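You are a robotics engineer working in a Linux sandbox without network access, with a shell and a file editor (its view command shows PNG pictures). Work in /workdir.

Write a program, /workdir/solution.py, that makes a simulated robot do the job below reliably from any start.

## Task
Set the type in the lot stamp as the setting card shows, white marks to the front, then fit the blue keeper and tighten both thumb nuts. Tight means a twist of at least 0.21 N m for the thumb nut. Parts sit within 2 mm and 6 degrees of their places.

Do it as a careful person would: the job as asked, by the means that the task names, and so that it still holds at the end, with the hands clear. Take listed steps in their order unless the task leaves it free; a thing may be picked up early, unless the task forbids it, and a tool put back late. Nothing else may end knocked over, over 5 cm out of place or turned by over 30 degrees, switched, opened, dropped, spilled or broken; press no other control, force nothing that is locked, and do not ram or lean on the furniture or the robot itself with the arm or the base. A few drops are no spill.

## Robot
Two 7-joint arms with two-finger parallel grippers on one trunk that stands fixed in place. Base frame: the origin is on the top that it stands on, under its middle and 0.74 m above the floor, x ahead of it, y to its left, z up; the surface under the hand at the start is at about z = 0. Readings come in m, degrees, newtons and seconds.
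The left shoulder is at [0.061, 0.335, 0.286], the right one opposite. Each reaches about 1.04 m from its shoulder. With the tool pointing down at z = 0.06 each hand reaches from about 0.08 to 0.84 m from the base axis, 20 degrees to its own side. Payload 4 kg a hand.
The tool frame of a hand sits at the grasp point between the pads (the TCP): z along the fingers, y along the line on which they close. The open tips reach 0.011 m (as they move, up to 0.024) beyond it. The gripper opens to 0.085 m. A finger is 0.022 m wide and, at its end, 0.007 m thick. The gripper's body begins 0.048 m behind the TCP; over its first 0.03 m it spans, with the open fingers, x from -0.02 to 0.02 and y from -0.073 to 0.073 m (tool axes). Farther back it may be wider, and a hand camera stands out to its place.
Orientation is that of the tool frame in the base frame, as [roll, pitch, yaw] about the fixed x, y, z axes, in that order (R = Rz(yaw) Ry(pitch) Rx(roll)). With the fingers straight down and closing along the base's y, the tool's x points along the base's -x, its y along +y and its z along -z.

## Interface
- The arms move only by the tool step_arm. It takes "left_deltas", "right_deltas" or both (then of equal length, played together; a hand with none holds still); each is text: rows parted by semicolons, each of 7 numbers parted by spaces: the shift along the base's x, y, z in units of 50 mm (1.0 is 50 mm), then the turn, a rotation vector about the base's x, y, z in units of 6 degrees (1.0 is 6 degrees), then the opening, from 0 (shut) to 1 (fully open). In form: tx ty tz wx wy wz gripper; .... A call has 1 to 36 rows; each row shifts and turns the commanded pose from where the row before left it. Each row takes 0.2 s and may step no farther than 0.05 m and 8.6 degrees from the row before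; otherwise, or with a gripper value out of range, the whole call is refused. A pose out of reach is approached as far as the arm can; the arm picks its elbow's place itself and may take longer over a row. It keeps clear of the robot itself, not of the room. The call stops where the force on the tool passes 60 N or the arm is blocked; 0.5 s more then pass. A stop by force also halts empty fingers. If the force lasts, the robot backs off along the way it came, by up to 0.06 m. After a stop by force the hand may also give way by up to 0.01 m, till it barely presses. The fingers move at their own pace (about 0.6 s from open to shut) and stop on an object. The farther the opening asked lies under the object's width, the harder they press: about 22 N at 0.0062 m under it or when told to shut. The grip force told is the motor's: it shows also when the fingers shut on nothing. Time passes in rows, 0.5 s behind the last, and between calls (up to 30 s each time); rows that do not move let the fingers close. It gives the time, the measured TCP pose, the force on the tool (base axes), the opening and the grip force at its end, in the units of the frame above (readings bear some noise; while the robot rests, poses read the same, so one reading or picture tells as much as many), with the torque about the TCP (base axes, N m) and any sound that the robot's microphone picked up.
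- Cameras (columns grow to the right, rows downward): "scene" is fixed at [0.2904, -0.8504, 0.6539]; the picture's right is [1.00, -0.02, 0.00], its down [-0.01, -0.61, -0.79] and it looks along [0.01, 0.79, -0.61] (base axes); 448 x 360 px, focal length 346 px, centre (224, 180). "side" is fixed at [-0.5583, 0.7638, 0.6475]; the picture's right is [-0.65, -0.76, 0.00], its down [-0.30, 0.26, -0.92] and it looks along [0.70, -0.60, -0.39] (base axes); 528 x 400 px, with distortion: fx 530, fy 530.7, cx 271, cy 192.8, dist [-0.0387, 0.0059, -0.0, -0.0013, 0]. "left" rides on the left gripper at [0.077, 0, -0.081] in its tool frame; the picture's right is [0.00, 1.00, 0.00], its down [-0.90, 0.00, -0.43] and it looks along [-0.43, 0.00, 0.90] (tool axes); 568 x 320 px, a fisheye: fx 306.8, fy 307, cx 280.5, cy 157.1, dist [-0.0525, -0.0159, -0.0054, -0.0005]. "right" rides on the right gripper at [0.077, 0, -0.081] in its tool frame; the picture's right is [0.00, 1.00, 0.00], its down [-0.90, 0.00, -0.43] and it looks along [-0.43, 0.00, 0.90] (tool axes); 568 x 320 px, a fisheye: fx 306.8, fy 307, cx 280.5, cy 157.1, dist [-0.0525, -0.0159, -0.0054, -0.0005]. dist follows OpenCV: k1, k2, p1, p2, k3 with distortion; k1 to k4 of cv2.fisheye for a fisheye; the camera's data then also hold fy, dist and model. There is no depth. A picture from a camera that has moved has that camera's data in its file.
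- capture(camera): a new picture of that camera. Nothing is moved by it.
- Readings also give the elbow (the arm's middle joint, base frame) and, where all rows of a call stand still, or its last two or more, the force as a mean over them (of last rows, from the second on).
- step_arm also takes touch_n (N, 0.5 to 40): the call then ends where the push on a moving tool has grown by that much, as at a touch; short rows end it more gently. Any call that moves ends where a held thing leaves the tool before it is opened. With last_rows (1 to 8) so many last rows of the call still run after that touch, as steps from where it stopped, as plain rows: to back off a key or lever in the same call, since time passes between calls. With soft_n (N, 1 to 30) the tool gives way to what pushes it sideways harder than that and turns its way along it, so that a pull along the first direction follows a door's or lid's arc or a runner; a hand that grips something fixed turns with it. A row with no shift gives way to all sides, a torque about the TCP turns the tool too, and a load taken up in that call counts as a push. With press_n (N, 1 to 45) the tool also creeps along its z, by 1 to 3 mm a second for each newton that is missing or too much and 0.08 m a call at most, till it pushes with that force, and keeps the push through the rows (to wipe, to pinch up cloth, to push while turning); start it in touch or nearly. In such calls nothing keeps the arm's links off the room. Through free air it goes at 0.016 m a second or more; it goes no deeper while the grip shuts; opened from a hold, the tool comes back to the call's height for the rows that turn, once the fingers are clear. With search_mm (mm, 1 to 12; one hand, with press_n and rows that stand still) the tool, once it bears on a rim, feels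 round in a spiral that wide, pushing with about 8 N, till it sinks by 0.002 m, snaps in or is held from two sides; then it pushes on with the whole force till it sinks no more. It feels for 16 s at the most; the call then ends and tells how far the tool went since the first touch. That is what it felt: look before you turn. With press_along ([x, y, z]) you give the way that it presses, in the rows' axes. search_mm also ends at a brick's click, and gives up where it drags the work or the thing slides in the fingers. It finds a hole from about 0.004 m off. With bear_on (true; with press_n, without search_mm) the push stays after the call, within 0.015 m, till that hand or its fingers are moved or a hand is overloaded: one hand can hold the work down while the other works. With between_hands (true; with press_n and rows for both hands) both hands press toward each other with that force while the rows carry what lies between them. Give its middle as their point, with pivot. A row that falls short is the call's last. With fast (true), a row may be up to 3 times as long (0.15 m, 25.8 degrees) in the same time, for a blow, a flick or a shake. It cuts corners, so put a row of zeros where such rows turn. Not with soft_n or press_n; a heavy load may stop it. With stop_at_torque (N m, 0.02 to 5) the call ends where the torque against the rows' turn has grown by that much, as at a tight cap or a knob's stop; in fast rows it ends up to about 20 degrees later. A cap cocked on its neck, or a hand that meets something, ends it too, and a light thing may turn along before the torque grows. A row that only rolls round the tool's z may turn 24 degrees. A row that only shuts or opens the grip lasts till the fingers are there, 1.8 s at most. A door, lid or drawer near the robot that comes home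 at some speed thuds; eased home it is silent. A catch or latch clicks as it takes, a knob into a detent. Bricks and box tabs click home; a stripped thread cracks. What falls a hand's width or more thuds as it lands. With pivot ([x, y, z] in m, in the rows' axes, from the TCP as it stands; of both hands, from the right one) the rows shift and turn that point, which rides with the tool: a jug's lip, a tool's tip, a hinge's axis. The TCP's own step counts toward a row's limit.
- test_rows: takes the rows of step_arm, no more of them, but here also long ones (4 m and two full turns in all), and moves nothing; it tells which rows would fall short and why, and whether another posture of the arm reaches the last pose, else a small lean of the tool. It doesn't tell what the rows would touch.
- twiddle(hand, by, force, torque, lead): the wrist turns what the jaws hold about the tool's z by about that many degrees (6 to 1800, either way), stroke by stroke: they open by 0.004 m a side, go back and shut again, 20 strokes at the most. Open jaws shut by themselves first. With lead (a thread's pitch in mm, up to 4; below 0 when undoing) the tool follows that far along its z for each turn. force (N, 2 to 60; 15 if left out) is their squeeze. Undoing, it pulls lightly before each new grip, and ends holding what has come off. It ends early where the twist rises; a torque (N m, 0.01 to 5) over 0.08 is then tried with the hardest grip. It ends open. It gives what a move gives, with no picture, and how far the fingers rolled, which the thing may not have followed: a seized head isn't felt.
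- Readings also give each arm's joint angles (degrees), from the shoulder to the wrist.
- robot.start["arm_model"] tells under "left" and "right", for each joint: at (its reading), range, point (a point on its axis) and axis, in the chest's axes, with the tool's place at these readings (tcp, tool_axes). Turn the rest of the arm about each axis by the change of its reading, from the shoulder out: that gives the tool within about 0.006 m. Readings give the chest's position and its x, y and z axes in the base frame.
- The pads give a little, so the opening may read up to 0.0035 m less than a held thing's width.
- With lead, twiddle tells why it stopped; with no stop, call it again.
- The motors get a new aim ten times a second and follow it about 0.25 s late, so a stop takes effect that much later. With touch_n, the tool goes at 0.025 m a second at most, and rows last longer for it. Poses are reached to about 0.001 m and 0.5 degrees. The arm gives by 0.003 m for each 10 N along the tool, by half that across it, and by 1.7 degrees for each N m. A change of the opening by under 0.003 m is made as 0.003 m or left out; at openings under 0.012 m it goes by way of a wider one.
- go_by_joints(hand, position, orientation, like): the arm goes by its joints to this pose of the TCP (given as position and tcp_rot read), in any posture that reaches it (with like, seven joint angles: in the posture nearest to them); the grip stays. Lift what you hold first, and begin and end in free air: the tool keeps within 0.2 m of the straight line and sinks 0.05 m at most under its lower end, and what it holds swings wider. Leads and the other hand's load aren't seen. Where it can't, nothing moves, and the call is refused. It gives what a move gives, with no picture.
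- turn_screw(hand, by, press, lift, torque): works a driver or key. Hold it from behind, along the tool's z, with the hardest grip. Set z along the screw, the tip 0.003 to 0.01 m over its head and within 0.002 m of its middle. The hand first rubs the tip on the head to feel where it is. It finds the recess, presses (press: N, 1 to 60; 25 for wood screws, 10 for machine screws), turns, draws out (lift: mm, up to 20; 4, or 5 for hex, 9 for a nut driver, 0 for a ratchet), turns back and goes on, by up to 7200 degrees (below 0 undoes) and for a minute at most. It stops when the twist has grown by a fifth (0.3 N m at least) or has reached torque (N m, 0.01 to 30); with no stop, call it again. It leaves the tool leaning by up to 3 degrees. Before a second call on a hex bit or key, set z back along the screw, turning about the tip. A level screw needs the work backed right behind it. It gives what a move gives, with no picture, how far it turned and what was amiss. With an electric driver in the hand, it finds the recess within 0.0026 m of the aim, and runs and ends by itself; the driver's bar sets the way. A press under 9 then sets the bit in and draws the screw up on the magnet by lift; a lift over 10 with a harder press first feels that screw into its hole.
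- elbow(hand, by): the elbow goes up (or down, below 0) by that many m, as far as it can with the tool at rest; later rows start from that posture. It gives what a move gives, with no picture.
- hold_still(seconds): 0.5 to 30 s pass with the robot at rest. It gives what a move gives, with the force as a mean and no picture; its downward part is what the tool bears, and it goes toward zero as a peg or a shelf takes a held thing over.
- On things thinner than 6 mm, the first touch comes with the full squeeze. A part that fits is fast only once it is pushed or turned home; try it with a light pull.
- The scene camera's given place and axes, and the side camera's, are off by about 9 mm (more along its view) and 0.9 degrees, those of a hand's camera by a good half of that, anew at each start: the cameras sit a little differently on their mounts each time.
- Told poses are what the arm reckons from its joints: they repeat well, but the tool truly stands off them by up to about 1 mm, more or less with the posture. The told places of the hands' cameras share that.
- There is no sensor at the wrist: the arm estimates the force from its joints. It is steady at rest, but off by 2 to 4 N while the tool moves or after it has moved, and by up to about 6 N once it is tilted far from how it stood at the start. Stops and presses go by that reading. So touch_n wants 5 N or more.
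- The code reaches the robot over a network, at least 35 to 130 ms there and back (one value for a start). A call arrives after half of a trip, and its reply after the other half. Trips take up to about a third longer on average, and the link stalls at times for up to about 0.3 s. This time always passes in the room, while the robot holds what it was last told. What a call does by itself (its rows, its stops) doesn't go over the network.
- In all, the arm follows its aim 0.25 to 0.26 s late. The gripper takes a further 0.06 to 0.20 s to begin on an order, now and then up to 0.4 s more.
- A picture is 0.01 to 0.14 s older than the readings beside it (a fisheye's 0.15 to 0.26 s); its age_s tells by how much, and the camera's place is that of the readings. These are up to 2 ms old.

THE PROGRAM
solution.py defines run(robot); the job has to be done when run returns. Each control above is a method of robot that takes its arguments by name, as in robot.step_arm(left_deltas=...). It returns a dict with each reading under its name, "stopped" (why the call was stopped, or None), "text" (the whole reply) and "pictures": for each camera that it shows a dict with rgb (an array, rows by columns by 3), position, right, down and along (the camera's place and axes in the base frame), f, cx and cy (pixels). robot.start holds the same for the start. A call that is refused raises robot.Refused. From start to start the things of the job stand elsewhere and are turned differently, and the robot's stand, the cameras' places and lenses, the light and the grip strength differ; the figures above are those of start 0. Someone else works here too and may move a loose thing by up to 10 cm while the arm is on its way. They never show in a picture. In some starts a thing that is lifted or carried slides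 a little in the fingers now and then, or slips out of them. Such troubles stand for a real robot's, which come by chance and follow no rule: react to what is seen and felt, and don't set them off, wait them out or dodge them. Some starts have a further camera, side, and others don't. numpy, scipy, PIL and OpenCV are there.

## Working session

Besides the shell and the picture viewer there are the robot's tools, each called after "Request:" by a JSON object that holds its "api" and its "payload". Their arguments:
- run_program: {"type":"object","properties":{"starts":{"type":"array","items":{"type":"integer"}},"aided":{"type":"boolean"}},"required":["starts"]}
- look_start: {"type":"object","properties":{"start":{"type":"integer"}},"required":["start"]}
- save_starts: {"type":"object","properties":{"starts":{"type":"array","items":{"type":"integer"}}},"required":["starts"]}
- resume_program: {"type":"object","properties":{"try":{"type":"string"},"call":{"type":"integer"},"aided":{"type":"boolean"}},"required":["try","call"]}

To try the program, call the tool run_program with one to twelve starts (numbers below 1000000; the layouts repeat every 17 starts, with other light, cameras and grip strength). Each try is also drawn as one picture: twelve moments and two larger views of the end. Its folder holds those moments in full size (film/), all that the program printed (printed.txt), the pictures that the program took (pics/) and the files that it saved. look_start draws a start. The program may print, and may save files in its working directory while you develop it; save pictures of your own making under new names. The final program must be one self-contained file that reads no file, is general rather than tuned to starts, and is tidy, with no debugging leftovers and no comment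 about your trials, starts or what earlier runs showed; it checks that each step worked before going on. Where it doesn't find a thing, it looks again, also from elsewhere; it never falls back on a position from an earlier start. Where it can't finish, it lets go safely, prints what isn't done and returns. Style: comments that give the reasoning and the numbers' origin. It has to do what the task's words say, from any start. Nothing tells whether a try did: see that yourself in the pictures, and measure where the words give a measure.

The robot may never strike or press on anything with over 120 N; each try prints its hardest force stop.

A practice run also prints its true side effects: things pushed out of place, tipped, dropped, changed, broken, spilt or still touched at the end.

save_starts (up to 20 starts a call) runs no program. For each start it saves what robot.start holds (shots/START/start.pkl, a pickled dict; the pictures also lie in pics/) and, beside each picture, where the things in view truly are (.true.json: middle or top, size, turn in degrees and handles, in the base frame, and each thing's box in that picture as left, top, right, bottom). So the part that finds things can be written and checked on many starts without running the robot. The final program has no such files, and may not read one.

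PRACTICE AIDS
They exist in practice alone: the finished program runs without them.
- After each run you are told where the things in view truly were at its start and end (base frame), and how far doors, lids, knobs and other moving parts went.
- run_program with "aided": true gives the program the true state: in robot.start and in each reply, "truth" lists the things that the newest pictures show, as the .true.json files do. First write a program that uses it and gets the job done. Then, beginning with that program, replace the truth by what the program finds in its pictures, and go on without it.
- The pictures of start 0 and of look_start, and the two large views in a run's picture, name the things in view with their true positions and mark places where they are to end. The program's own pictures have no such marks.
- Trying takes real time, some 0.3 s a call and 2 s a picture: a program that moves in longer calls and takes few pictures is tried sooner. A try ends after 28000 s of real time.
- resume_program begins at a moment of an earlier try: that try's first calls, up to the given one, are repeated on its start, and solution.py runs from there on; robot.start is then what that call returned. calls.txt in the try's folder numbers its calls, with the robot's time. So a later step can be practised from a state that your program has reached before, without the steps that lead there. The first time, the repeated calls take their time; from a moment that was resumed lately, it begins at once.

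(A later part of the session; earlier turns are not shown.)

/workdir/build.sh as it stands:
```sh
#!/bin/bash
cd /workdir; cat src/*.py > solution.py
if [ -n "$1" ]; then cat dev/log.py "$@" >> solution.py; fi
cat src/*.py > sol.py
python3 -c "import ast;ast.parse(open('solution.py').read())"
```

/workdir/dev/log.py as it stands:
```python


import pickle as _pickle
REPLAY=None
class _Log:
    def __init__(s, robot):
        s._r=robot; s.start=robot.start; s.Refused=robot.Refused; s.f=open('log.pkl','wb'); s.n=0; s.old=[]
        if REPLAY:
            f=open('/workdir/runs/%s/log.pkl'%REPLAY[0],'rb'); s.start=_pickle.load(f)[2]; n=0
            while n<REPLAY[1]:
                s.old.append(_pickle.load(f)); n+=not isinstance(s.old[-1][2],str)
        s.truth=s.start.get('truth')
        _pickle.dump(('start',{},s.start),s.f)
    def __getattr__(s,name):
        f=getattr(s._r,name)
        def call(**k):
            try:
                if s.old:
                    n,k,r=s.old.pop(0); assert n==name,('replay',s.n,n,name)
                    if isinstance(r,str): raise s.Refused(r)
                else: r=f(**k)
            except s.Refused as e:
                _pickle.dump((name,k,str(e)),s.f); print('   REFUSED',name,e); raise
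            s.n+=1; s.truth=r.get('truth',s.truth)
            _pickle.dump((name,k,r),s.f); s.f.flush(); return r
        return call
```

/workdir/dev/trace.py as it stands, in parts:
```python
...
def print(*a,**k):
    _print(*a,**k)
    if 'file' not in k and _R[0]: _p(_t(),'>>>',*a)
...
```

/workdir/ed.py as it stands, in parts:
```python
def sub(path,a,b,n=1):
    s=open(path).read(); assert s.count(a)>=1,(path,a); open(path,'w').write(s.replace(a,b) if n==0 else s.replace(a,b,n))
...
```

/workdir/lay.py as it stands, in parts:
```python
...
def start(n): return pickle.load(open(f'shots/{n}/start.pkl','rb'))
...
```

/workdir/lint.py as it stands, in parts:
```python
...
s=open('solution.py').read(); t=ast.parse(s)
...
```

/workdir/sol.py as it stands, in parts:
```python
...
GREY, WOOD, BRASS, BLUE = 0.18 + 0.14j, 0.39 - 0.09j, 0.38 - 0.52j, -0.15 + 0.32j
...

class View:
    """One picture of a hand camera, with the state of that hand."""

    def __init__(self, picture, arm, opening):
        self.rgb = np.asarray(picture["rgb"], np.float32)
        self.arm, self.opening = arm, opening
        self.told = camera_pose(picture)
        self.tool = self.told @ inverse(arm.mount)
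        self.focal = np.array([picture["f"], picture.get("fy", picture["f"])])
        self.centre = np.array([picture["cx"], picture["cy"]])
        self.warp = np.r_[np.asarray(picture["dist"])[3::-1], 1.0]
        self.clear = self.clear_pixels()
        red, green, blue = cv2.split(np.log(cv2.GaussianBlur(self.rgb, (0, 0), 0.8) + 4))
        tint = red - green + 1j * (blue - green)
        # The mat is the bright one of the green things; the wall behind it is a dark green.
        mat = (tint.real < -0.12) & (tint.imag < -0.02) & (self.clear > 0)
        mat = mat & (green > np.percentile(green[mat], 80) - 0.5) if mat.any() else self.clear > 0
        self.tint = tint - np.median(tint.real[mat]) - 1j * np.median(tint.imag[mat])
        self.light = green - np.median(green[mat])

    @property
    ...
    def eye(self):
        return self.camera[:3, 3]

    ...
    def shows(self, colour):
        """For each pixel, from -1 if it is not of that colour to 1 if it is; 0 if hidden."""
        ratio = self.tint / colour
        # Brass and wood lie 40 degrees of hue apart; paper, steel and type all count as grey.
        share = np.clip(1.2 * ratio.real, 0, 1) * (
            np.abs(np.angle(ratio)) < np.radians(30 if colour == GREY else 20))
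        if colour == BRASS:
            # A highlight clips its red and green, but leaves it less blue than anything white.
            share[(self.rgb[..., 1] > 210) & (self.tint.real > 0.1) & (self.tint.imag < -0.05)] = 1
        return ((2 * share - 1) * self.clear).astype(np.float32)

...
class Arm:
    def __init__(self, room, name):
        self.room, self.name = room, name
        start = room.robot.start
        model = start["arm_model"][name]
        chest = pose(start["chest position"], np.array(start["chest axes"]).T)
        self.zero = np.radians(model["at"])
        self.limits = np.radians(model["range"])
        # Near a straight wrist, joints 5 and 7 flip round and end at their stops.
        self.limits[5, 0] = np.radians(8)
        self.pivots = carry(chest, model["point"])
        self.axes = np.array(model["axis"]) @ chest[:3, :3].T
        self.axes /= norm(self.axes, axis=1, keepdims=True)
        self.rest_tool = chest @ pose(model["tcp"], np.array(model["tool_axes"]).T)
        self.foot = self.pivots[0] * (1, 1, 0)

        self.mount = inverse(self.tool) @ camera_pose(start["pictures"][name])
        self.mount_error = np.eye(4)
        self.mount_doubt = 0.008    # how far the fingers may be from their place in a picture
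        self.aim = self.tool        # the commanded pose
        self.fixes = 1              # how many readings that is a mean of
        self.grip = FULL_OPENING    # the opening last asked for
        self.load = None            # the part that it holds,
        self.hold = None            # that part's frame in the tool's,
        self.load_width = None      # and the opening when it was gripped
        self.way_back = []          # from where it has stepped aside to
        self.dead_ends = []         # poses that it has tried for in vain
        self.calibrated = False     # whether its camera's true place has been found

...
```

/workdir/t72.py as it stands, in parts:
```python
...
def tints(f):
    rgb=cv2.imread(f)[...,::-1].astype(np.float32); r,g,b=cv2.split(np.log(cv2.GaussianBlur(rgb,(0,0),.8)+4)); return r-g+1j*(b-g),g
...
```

```bash
cd /workdir; export OMP_NUM_THREADS=1 OPENBLAS_NUM_THREADS=1; cp -r src src_bak12; cat ed.py; cat > e.py <<'E'
from ed import *
sub(V,'''class View:
    """One picture of a hand camera''','''def tint_and_light(picture):
    rgb = cv2.GaussianBlur(np.asarray(picture["rgb"], np.float32), (0, 0), 0.8)
    red, green, blue = cv2.split(np.log(rgb + 4))
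    return red - green + 1j * (blue - green), green


def median_tint(tints):
    return np.median(tints.real) + 1j * np.median(tints.imag)


def tint_of_mat(picture):
    """The mat's tint, with the camera's cast, from a picture taken high over the bench. It is
    the greenest of the large bright things there; the wall behind it is a dark green."""
    tint, light = tint_and_light(picture)
    bright = tint[light > np.percentile(light, 70) - 0.6]
    greenness = -bright.real - bright.imag
    return median_tint(bright[np.abs(greenness - np.percentile(greenness, 85)) < 0.05])


class View:
    """One picture of a hand camera''')
sub(V,'''        red, green, blue = cv2.split(np.log(cv2.GaussianBlur(self.rgb, (0, 0), 0.8) + 4))
        tint = red - green + 1j * (blue - green)
        # The mat is the bright one of the green things; the wall behind it is a dark green.
        mat = (tint.real < -0.12) & (tint.imag < -0.02) & (self.clear > 0)
        mat = mat & (green > np.percentile(green[mat], 80) - 0.5) if mat.any() else self.clear > 0
        self.tint = tint - np.median(tint.real[mat]) - 1j * np.median(tint.imag[mat])
        self.light = green - np.median(green[mat])
''','''        tint, light = tint_and_light(picture)
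        # 0.11 is half way from the mat's tint to grey. Its shaded parts are left out.
        mat = (np.abs(tint - arm.mat_tint) < 0.11) & (self.clear > 0)
        mat = mat & (light > np.percentile(light[mat], 80) - 0.5) if mat.any() else self.clear > 0
        self.tint = tint - median_tint(tint[mat])
        self.light = light - np.median(light[mat])
''')
sub(V,'''            share[(self.rgb[..., 1] > 210) & (self.tint.real > 0.1) & (self.tint.imag < -0.05)] = 1
''','''            highlight = (self.rgb[..., 1] > 210) & (self.rgb[..., 2] < 245)
            share[highlight & (self.tint.real > 0.1) & (self.tint.imag < -0.05)] = 1
''')
sub(A,'''        self.mount_error = np.eye(4)
''','''        self.mat_tint = tint_of_mat(start["pictures"][name])
        self.mount_error = np.eye(4)
''')
E
python3 e.py; ./build.sh dev/trace.py; python3 lint.py; cat lg.py | head -30
cat > t75.py <<'E'
# compare old and new normalisation over many recorded pictures
import glob,os,cv2,numpy as np,random,sol
from t72 import tints,old
random.seed(0)
R=[]
def pic(f): return {'rgb':cv2.imread(f)[...,::-1].copy()}
for d in sorted(glob.glob('runs/06[0-2]_start*')+glob.glob('runs/05[5-9]_start*')):
    for h in('left','right'):
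        if not os.path.exists(d+'/pics/000_%s.png'%h): continue
        ref=sol.tint_of_mat(pic(d+'/pics/000_%s.png'%h)); fs=sorted(glob.glob(d+'/pics/*_%s.png'%h)); random.shuffle(fs)
        for f in fs[:25]:
            t,g=sol.tint_and_light(pic(f)); yy,xx=np.mgrid[:320,:568]; c=np.hypot(xx-280,yy-157)<290
            m=(abs(t-ref)<.11)&c; m&=g>np.percentile(g[m],80)-.5
            o=(t.real<-.12)&(t.imag<-.02)&c; o&=g>np.percentile(g[o],80)-.5
            R.append((abs(sol.median_tint(t[m])-sol.median_tint(t[o])),np.median(g[m])-np.median(g[o]),m.mean(),abs(sol.median_tint(t[m])-ref),f))
A=np.array([r[:4] for r in R if '1701' not in r[4] and '1716' not in r[4]]); np.set_printoptions(suppress=True); print(len(A)); print(np.percentile(A,(0,1,5,50,95,99,100),axis=0).round(3))
for k,s in((0,-1),(1,1),(1,-1),(2,1),(3,-1)):
    for r in sorted([r for r in R if '1701' not in r[4] and '1716' not in r[4]],key=lambda r:s*r[k])[:3]: print(k,np.round(r[:4],3),r[4])
E
python3 t75.py
```

```text
def sub(path,a,b,n=1):
    s=open(path).read(); assert s.count(a)>=1,(path,a); open(path,'w').write(s.replace(a,b) if n==0 else s.replace(a,b,n))
def cut(path,a,b,new):
    s=open(path).read(); i=s.index(a); j=len(s) if b is None else s.index(b,i+1); open(path,'w').write(s[:i]+new+s[j:])
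G,V,A,R,S,P,J=['src/'+x+'.py' for x in('10_geometry','20_vision','30_arm','40_room','50_survey','60_grasp','70_job')]
line 2644 107 s._r=robot; s.start=robot.start; s.Refused=robot.Refused; s.
line 2669 108 F=inverse(_R[0].chase.frame)@F; return '(%.1f %.1f %.1f|%.1f
line 2670 111 def _six(F): return '(%.1f %.1f %.1f|%.1f %.1f %.1f)'%(*(F[:
line 2695 121 _wrap('calibrate',lambda r,arm,c,v,*o:'%s n=%d sup %.2f %s'%
line 2696 154 _wrap('recognise',lambda r,sh,p,v,*a:(_L.clear(),'%s n=%d co
line 2697 242 _wrap('sightings',lambda r,room,v,sh:'n=%d '%len(v)+' '.join
line 2702 125 _wrap('sight_load',lambda r,arm,*a:'%s hold %s %s %s'%(_c(ar
line 2703 159 _wrap('sight_seat',lambda r,arm,*a:'%s chase %s'%(_last('sup
line 2705 153 _wrap('locate_chase',lambda r,room:'%s %s'%(_last('sup'),(*(
line 2706 397 _wrap('next_move',lambda r,room,part,seat:'== %s %s %s %d/%d
line 2707 104 _wrap('insert',lambda r,move,seat:'%s F %s'%(_c(move.arm.too
line 2709 185 for _n in('reach_round','put_down','tighten','free_hand','re
line 2710 190 _wrap('call',lambda r,arm,c,**k:'%s %s %s %s'%(arm.name,c,(r
line 2716 123 _p(_t(),'raw1',np.sort(S[0])[::-1][:3].round(2)); _p(_t(),'s
line 2722 114 try: return ('KPR??'[round((x-.216)/.042)] if x>0 else ('123
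line 2724 154 _wrap('survey',lambda r,room:''.join('_' if p.shape is SPACE
line 2725 229 _wrap('find_front',lambda r,room,p,v:'%s %.2f %s'%(_c(p.fram
line 2730 110 _wrap('marking',lambda r,f,v,o:_M.append('%s/%.2f'%(_last('l
unused local match cover
unused import time
unused def __getattr__
2735 lines
import pickle,sys,numpy as np
def load(d):
    f=open(d+'/log.pkl','rb'); out=[]
    while True:
        try: out.append(pickle.load(f))
        except EOFError: return out
if __name__=='__main__':
    L=load(sys.argv[1]); a=int(sys.argv[2]) if len(sys.argv)>2 else 0; b=int(sys.argv[3]) if len(sys.argv)>3 else len(L)
    for i,(n,k,r) in list(enumerate(L))[a:b]:
        if isinstance(r,str): print(i,n,k,'REFUSED',r); continue
        h='left' if ('left_deltas' in k or k.get('hand')=='left' or k.get('camera')=='left') else 'right'
        kk={x:(y if not x.endswith('deltas') else y.count(';')+1) for x,y in k.items()}
        if n=='test_rows': print(i,n,kk,r['text'][:260].replace('\n',' ')); continue
        print(i,n,kk,r.get('time'),r.get(h+'_position'),r.get(h+'_tcp_rot'),r.get(h+'_joint angles'),r.get(h+'_force'),r.get(h+'_grip_width'),r.get('stopped'))
1668
[[ 0.    -0.08   0.137  0.   ]
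 [ 0.    -0.02   0.314  0.001]
 [ 0.    -0.003  0.381  0.002]
 [ 0.     0.     0.523  0.009]
 [ 0.001  0.004  0.69   0.026]
 [ 0.009  0.015  0.777  0.046]
 [ 0.016  0.261  0.813  0.078]]
0 [ 0.016 -0.079  0.565  0.024] runs/057_start10/pics/2054_right.png
0 [ 0.016 -0.08   0.569  0.025] runs/057_start10/pics/2134_right.png
0 [0.016 0.261 0.137 0.006] runs/055_start163/pics/609_left.png
1 [ 0.016 -0.08   0.569  0.025] runs/057_start10/pics/2134_right.png
1 [ 0.016 -0.079  0.565  0.024] runs/057_start10/pics/2054_right.png
1 [ 0.013 -0.069  0.683  0.024] runs/057_start10/pics/2407_right.png
1 [0.016 0.261 0.137 0.006] runs/055_start163/pics/609_left.png
1 [0.005 0.054 0.392 0.043] runs/062_start1711/pics/610_left.png
1 [0.003 0.042 0.407 0.033] runs/060_start2/pics/536_right.png
2 [0.016 0.261 0.137 0.006] runs/055_start163/pics/609_left.png
2 [0.    0.001 0.22  0.02 ] runs/055_start163/pics/097_left.png
2 [0.    0.    0.222 0.   ] runs/057_start5/pics/000_left.png
3 [0.002 0.008 0.635 0.078] runs/062_start1711/pics/357_left.png
3 [0.001 0.007 0.562 0.076] runs/062_start1711/pics/308_left.png
3 [0.001 0.003 0.593 0.064] runs/062_start1711/pics/630_right.png
```

```bash
cd /workdir; export OMP_NUM_THREADS=1 OPENBLAS_NUM_THREADS=1; cat > t76.py <<'E'
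import cv2,numpy as np,sol,json,types
from sol import *
def pic(f): return {'rgb':cv2.imread(f)[...,::-1].copy()}
def mk(d,n):
    h=n.split('_')[1]; ref=tint_of_mat(pic(d+'/pics/000_%s.png'%h)); v=View.__new__(View); p=pic(d+'/pics/%s.png'%n)
    v.rgb=p['rgb'].astype(np.float32); yy,xx=np.mgrid[:320,:568]; v.clear=(np.hypot(xx-280,yy-157)<290).astype(np.float32)
    t,g=tint_and_light(p); m=(abs(t-ref)<.11)&(v.clear>0); m&=g>np.percentile(g[m],80)-.5; v.tint=t-median_tint(t[m]); v.light=g-np.median(g[m]); return v,m
import sys
rows=[]
for a in sys.argv[1:]:
    d,n=a.split(':'); v,m=mk('runs/'+d,n)
    o=np.zeros((320,568,3),np.float32); o[m]=(0,50,0)
    for c,col in((GREY,(120,120,120)),(WOOD,(0,60,160)),(BRASS,(0,255,255)),(BLUE,(255,60,0))): o+=np.maximum(v.shows(c),0)[...,None]*col
    rows.append(np.hstack([v.rgb[...,::-1],o]))
cv2.imwrite('m.png',np.vstack(rows).clip(0,255).astype(np.uint8))
E
ls runs/062_start1701/pics | grep png | grep left | tr '\n' ' '; python3 t76.py 055_start163:609_left 062_start1701:577_left 062_start1701:000_left 062_start1716:000_left
```

```text
000_left.png 005_left.png 012_left.png 051_left.png 057_left.png 062_left.png 067_left.png 1001_left.png 1062_left.png 1069_left.png 1073_left.png 1077_left.png 1081_left.png 1085_left.png 1089_left.png 1093_left.png 1099_left.png 1166_left.png 1171_left.png 1175_left.png 1179_left.png 1183_left.png 1187_left.png 1191_left.png 1196_left.png 1202_left.png 123_left.png 1263_left.png 1269_left.png 1273_left.png 1277_left.png 1281_left.png 1285_left.png 1289_left.png 128_left.png 1293_left.png 1299_left.png 132_left.png 1360_left.png 1365_left.png 1369_left.png 1373_left.png 1377_left.png 1381_left.png 1385_left.png 1390_left.png 1396_left.png 1456_left.png 1462_left.png 1466_left.png 1470_left.png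 1474_left.png 1478_left.png 1482_left.png 1486_left.png 1492_left.png 1553_left.png 1558_left.png 1562_left.png 1566_left.png 1570_left.png 1574_left.png 1578_left.png 1582_left.png 1588_left.png 1714_left.png 1719_left.png 1723_left.png 1727_left.png 1731_left.png 1735_left.png 1739_left.png 1744_left.png 1785_left.png 1790_left.png 1794_left.png 1798_left.png 1802_left.png 1806_left.png 1810_left.png 1814_left.png 1849_left.png 1854_left.png 1858_left.png 1862_left.png 1866_left.png 1870_left.png 1875_left.png 1879_left.png 1915_left.png 1920_left.png 1924_left.png 1928_left.png 1932_left.png 1936_left.png 1940_left.png 1944_left.png 1986_left.png 1992_left.png 1996_left.png 2000_left.png 2004_left.png 2008_left.png 2012_left.png 2017_left.png 2057_left.png 2062_left.png 2066_left.png 2070_left.png 2074_left.png 2078_left.png 2083_left.png 2087_left.png 2124_left.png 2129_left.png 2134_left.png 2138_left.png 2142_left.png 2146_left.png 2150_left.png 2155_left.png 2193_left.png 2199_left.png 2203_left.png 2207_left.png 2211_left.png 2215_left.png 2219_left.png 2224_left.png 2260_left.png 2265_left.png 2269_left.png 2273_left.png 2277_left.png 2281_left.png 2285_left.png 2289_left.png 2327_left.png 2333_left.png 2337_left.png 2341_left.png 2345_left.png 2349_left.png 2353_left.png 2358_left.png 2397_left.png 2402_left.png 2406_left.png 2410_left.png 2414_left.png 2418_left.png 2422_left.png 2426_left.png 563_left.png 569_left.png 573_left.png 577_left.png 582_left.png 586_left.png 590_left.png 595_left.png 605_left.png 674_left.png 679_left.png 683_left.png 687_left.png 691_left.png 695_left.png 699_left.png 703_left.png 710_left.png 771_left.png 777_left.png 782_left.png 786_left.png 790_left.png 794_left.png 798_left.png 802_left.png 808_left.png 869_left.png 874_left.png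 878_left.png 882_left.png 886_left.png 890_left.png 894_left.png 898_left.png 904_left.png 966_left.png 971_left.png 975_left.png 979_left.png 983_left.png 987_left.png 991_left.png 995_left.png 
```

View /workdir/m.png

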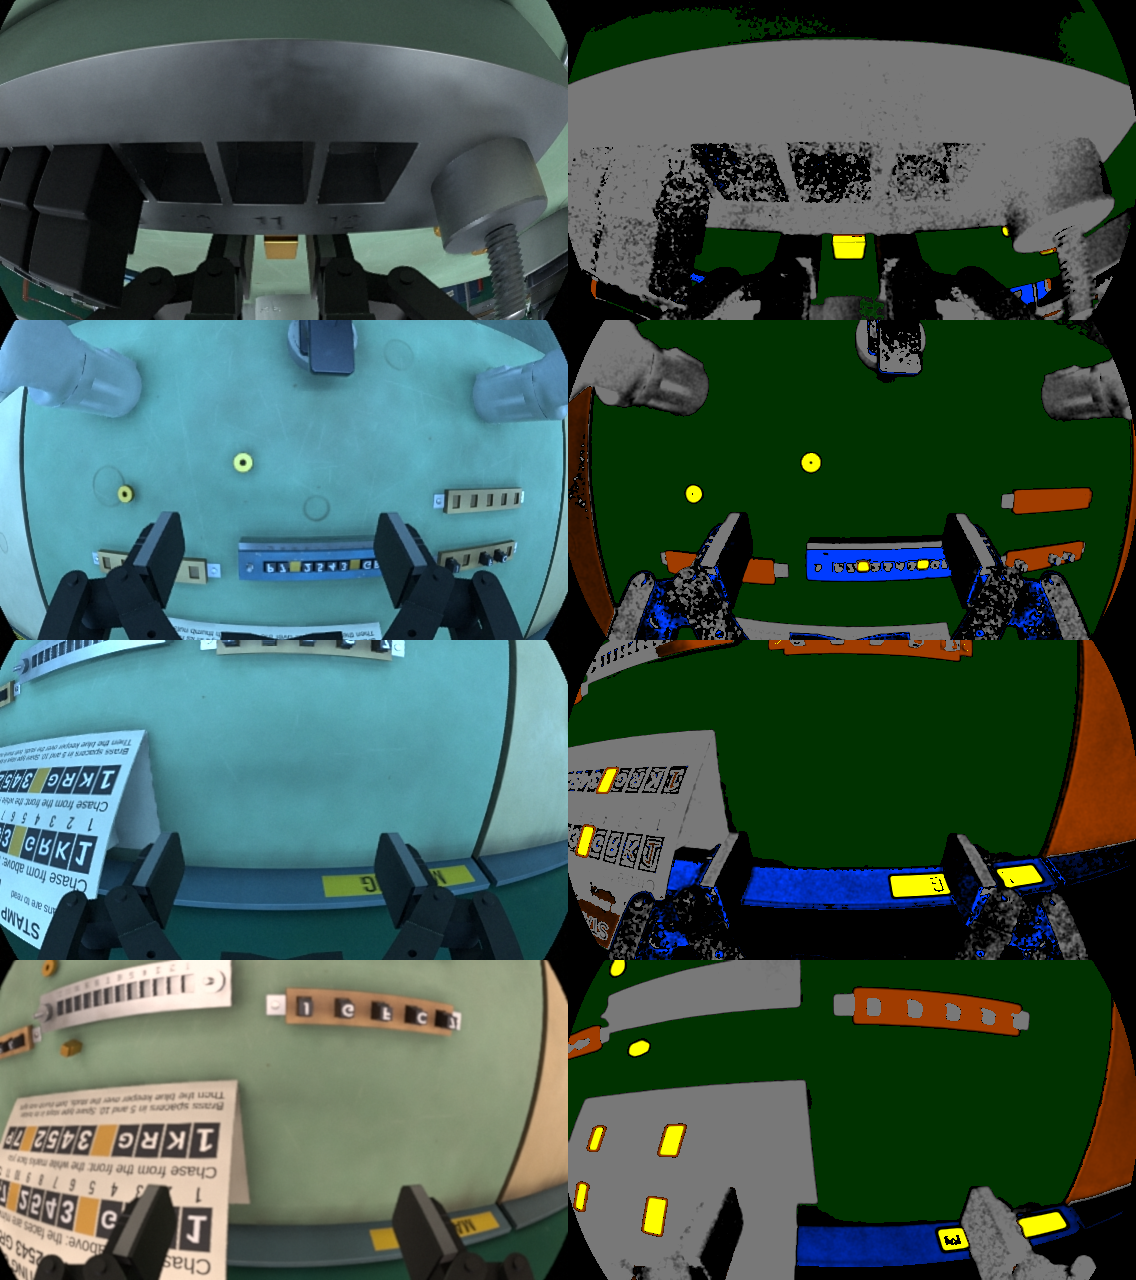

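```bash
cd /workdir; export OMP_NUM_THREADS=1 OPENBLAS_NUM_THREADS=1; cat > e.py <<'E'
from ed import *
sub(V,'''            highlight = (self.rgb[..., 1] > 210) & (self.rgb[..., 2] < 245)
            share[highlight & (self.tint.real > 0.1) & (self.tint.imag < -0.05)] = 1
''','''            share[(self.rgb[..., 1] > 210) & (self.tint.real > 0.1) & (self.tint.imag < -0.05)] = 1
''')
sub(V,'''        self.light = light - np.median(light[mat])
''','''        self.light = light - np.median(light[mat])
        # White that clips in one channel would pass for wood, brass or blue, as the cast has it.
        clipped = self.rgb > 245
        self.tint[clipped[..., 2] | clipped.any(2) & (self.tint.imag > 0.05)] = GREY
''')
E
python3 e.py; ./build.sh dev/trace.py; sed -i 's/; return v,m$/; c=v.rgb>245; v.tint[c[...,2]|c.any(2)\&(v.tint.imag>.05)]=GREY; return v,m/' t76.py; python3 t76.py 062_start1701:005_left 062_start1701:012_left 062_start1701:057_left 062_start1701:128_left; grep -n "rgb\b\|paint(" src/*.py | grep -v "self.rgb"
```

```text
src/20_vision.py:20:    rgb = cv2.GaussianBlur(np.asarray(picture["rgb"], np.float32), (0, 0), 0.8)
src/20_vision.py:21:    red, green, blue = cv2.split(np.log(rgb + 4))
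src/20_vision.py:108:    def paint(self, points, image=None):
src/20_vision.py:140:        profile = np.mean([sample(view.rgb, across + k * along[:, None], cv2.INTER_CUBIC)
src/20_vision.py:243:        total = total + trust * view.paint(points, view.shows(colour))
src/20_vision.py:244:        weight = weight + trust * view.paint(points, view.clear)
src/20_vision.py:322:        total, count = total + trust * view.paint(points, fine - coarse), count + trust
src/20_vision.py:453:    return view.paint(carry(face, grid), image)
src/20_vision.py:586:            light.append(view.paint(points, view.light)[view.sees(points, others)])
src/20_vision.py:598:        view.paint(points, appearance(view, part.shape, ()))[view.sees(points, others)]
src/50_survey.py:218:        if np.mean([view.paint(carry(frame, TYPE.core), image)
```

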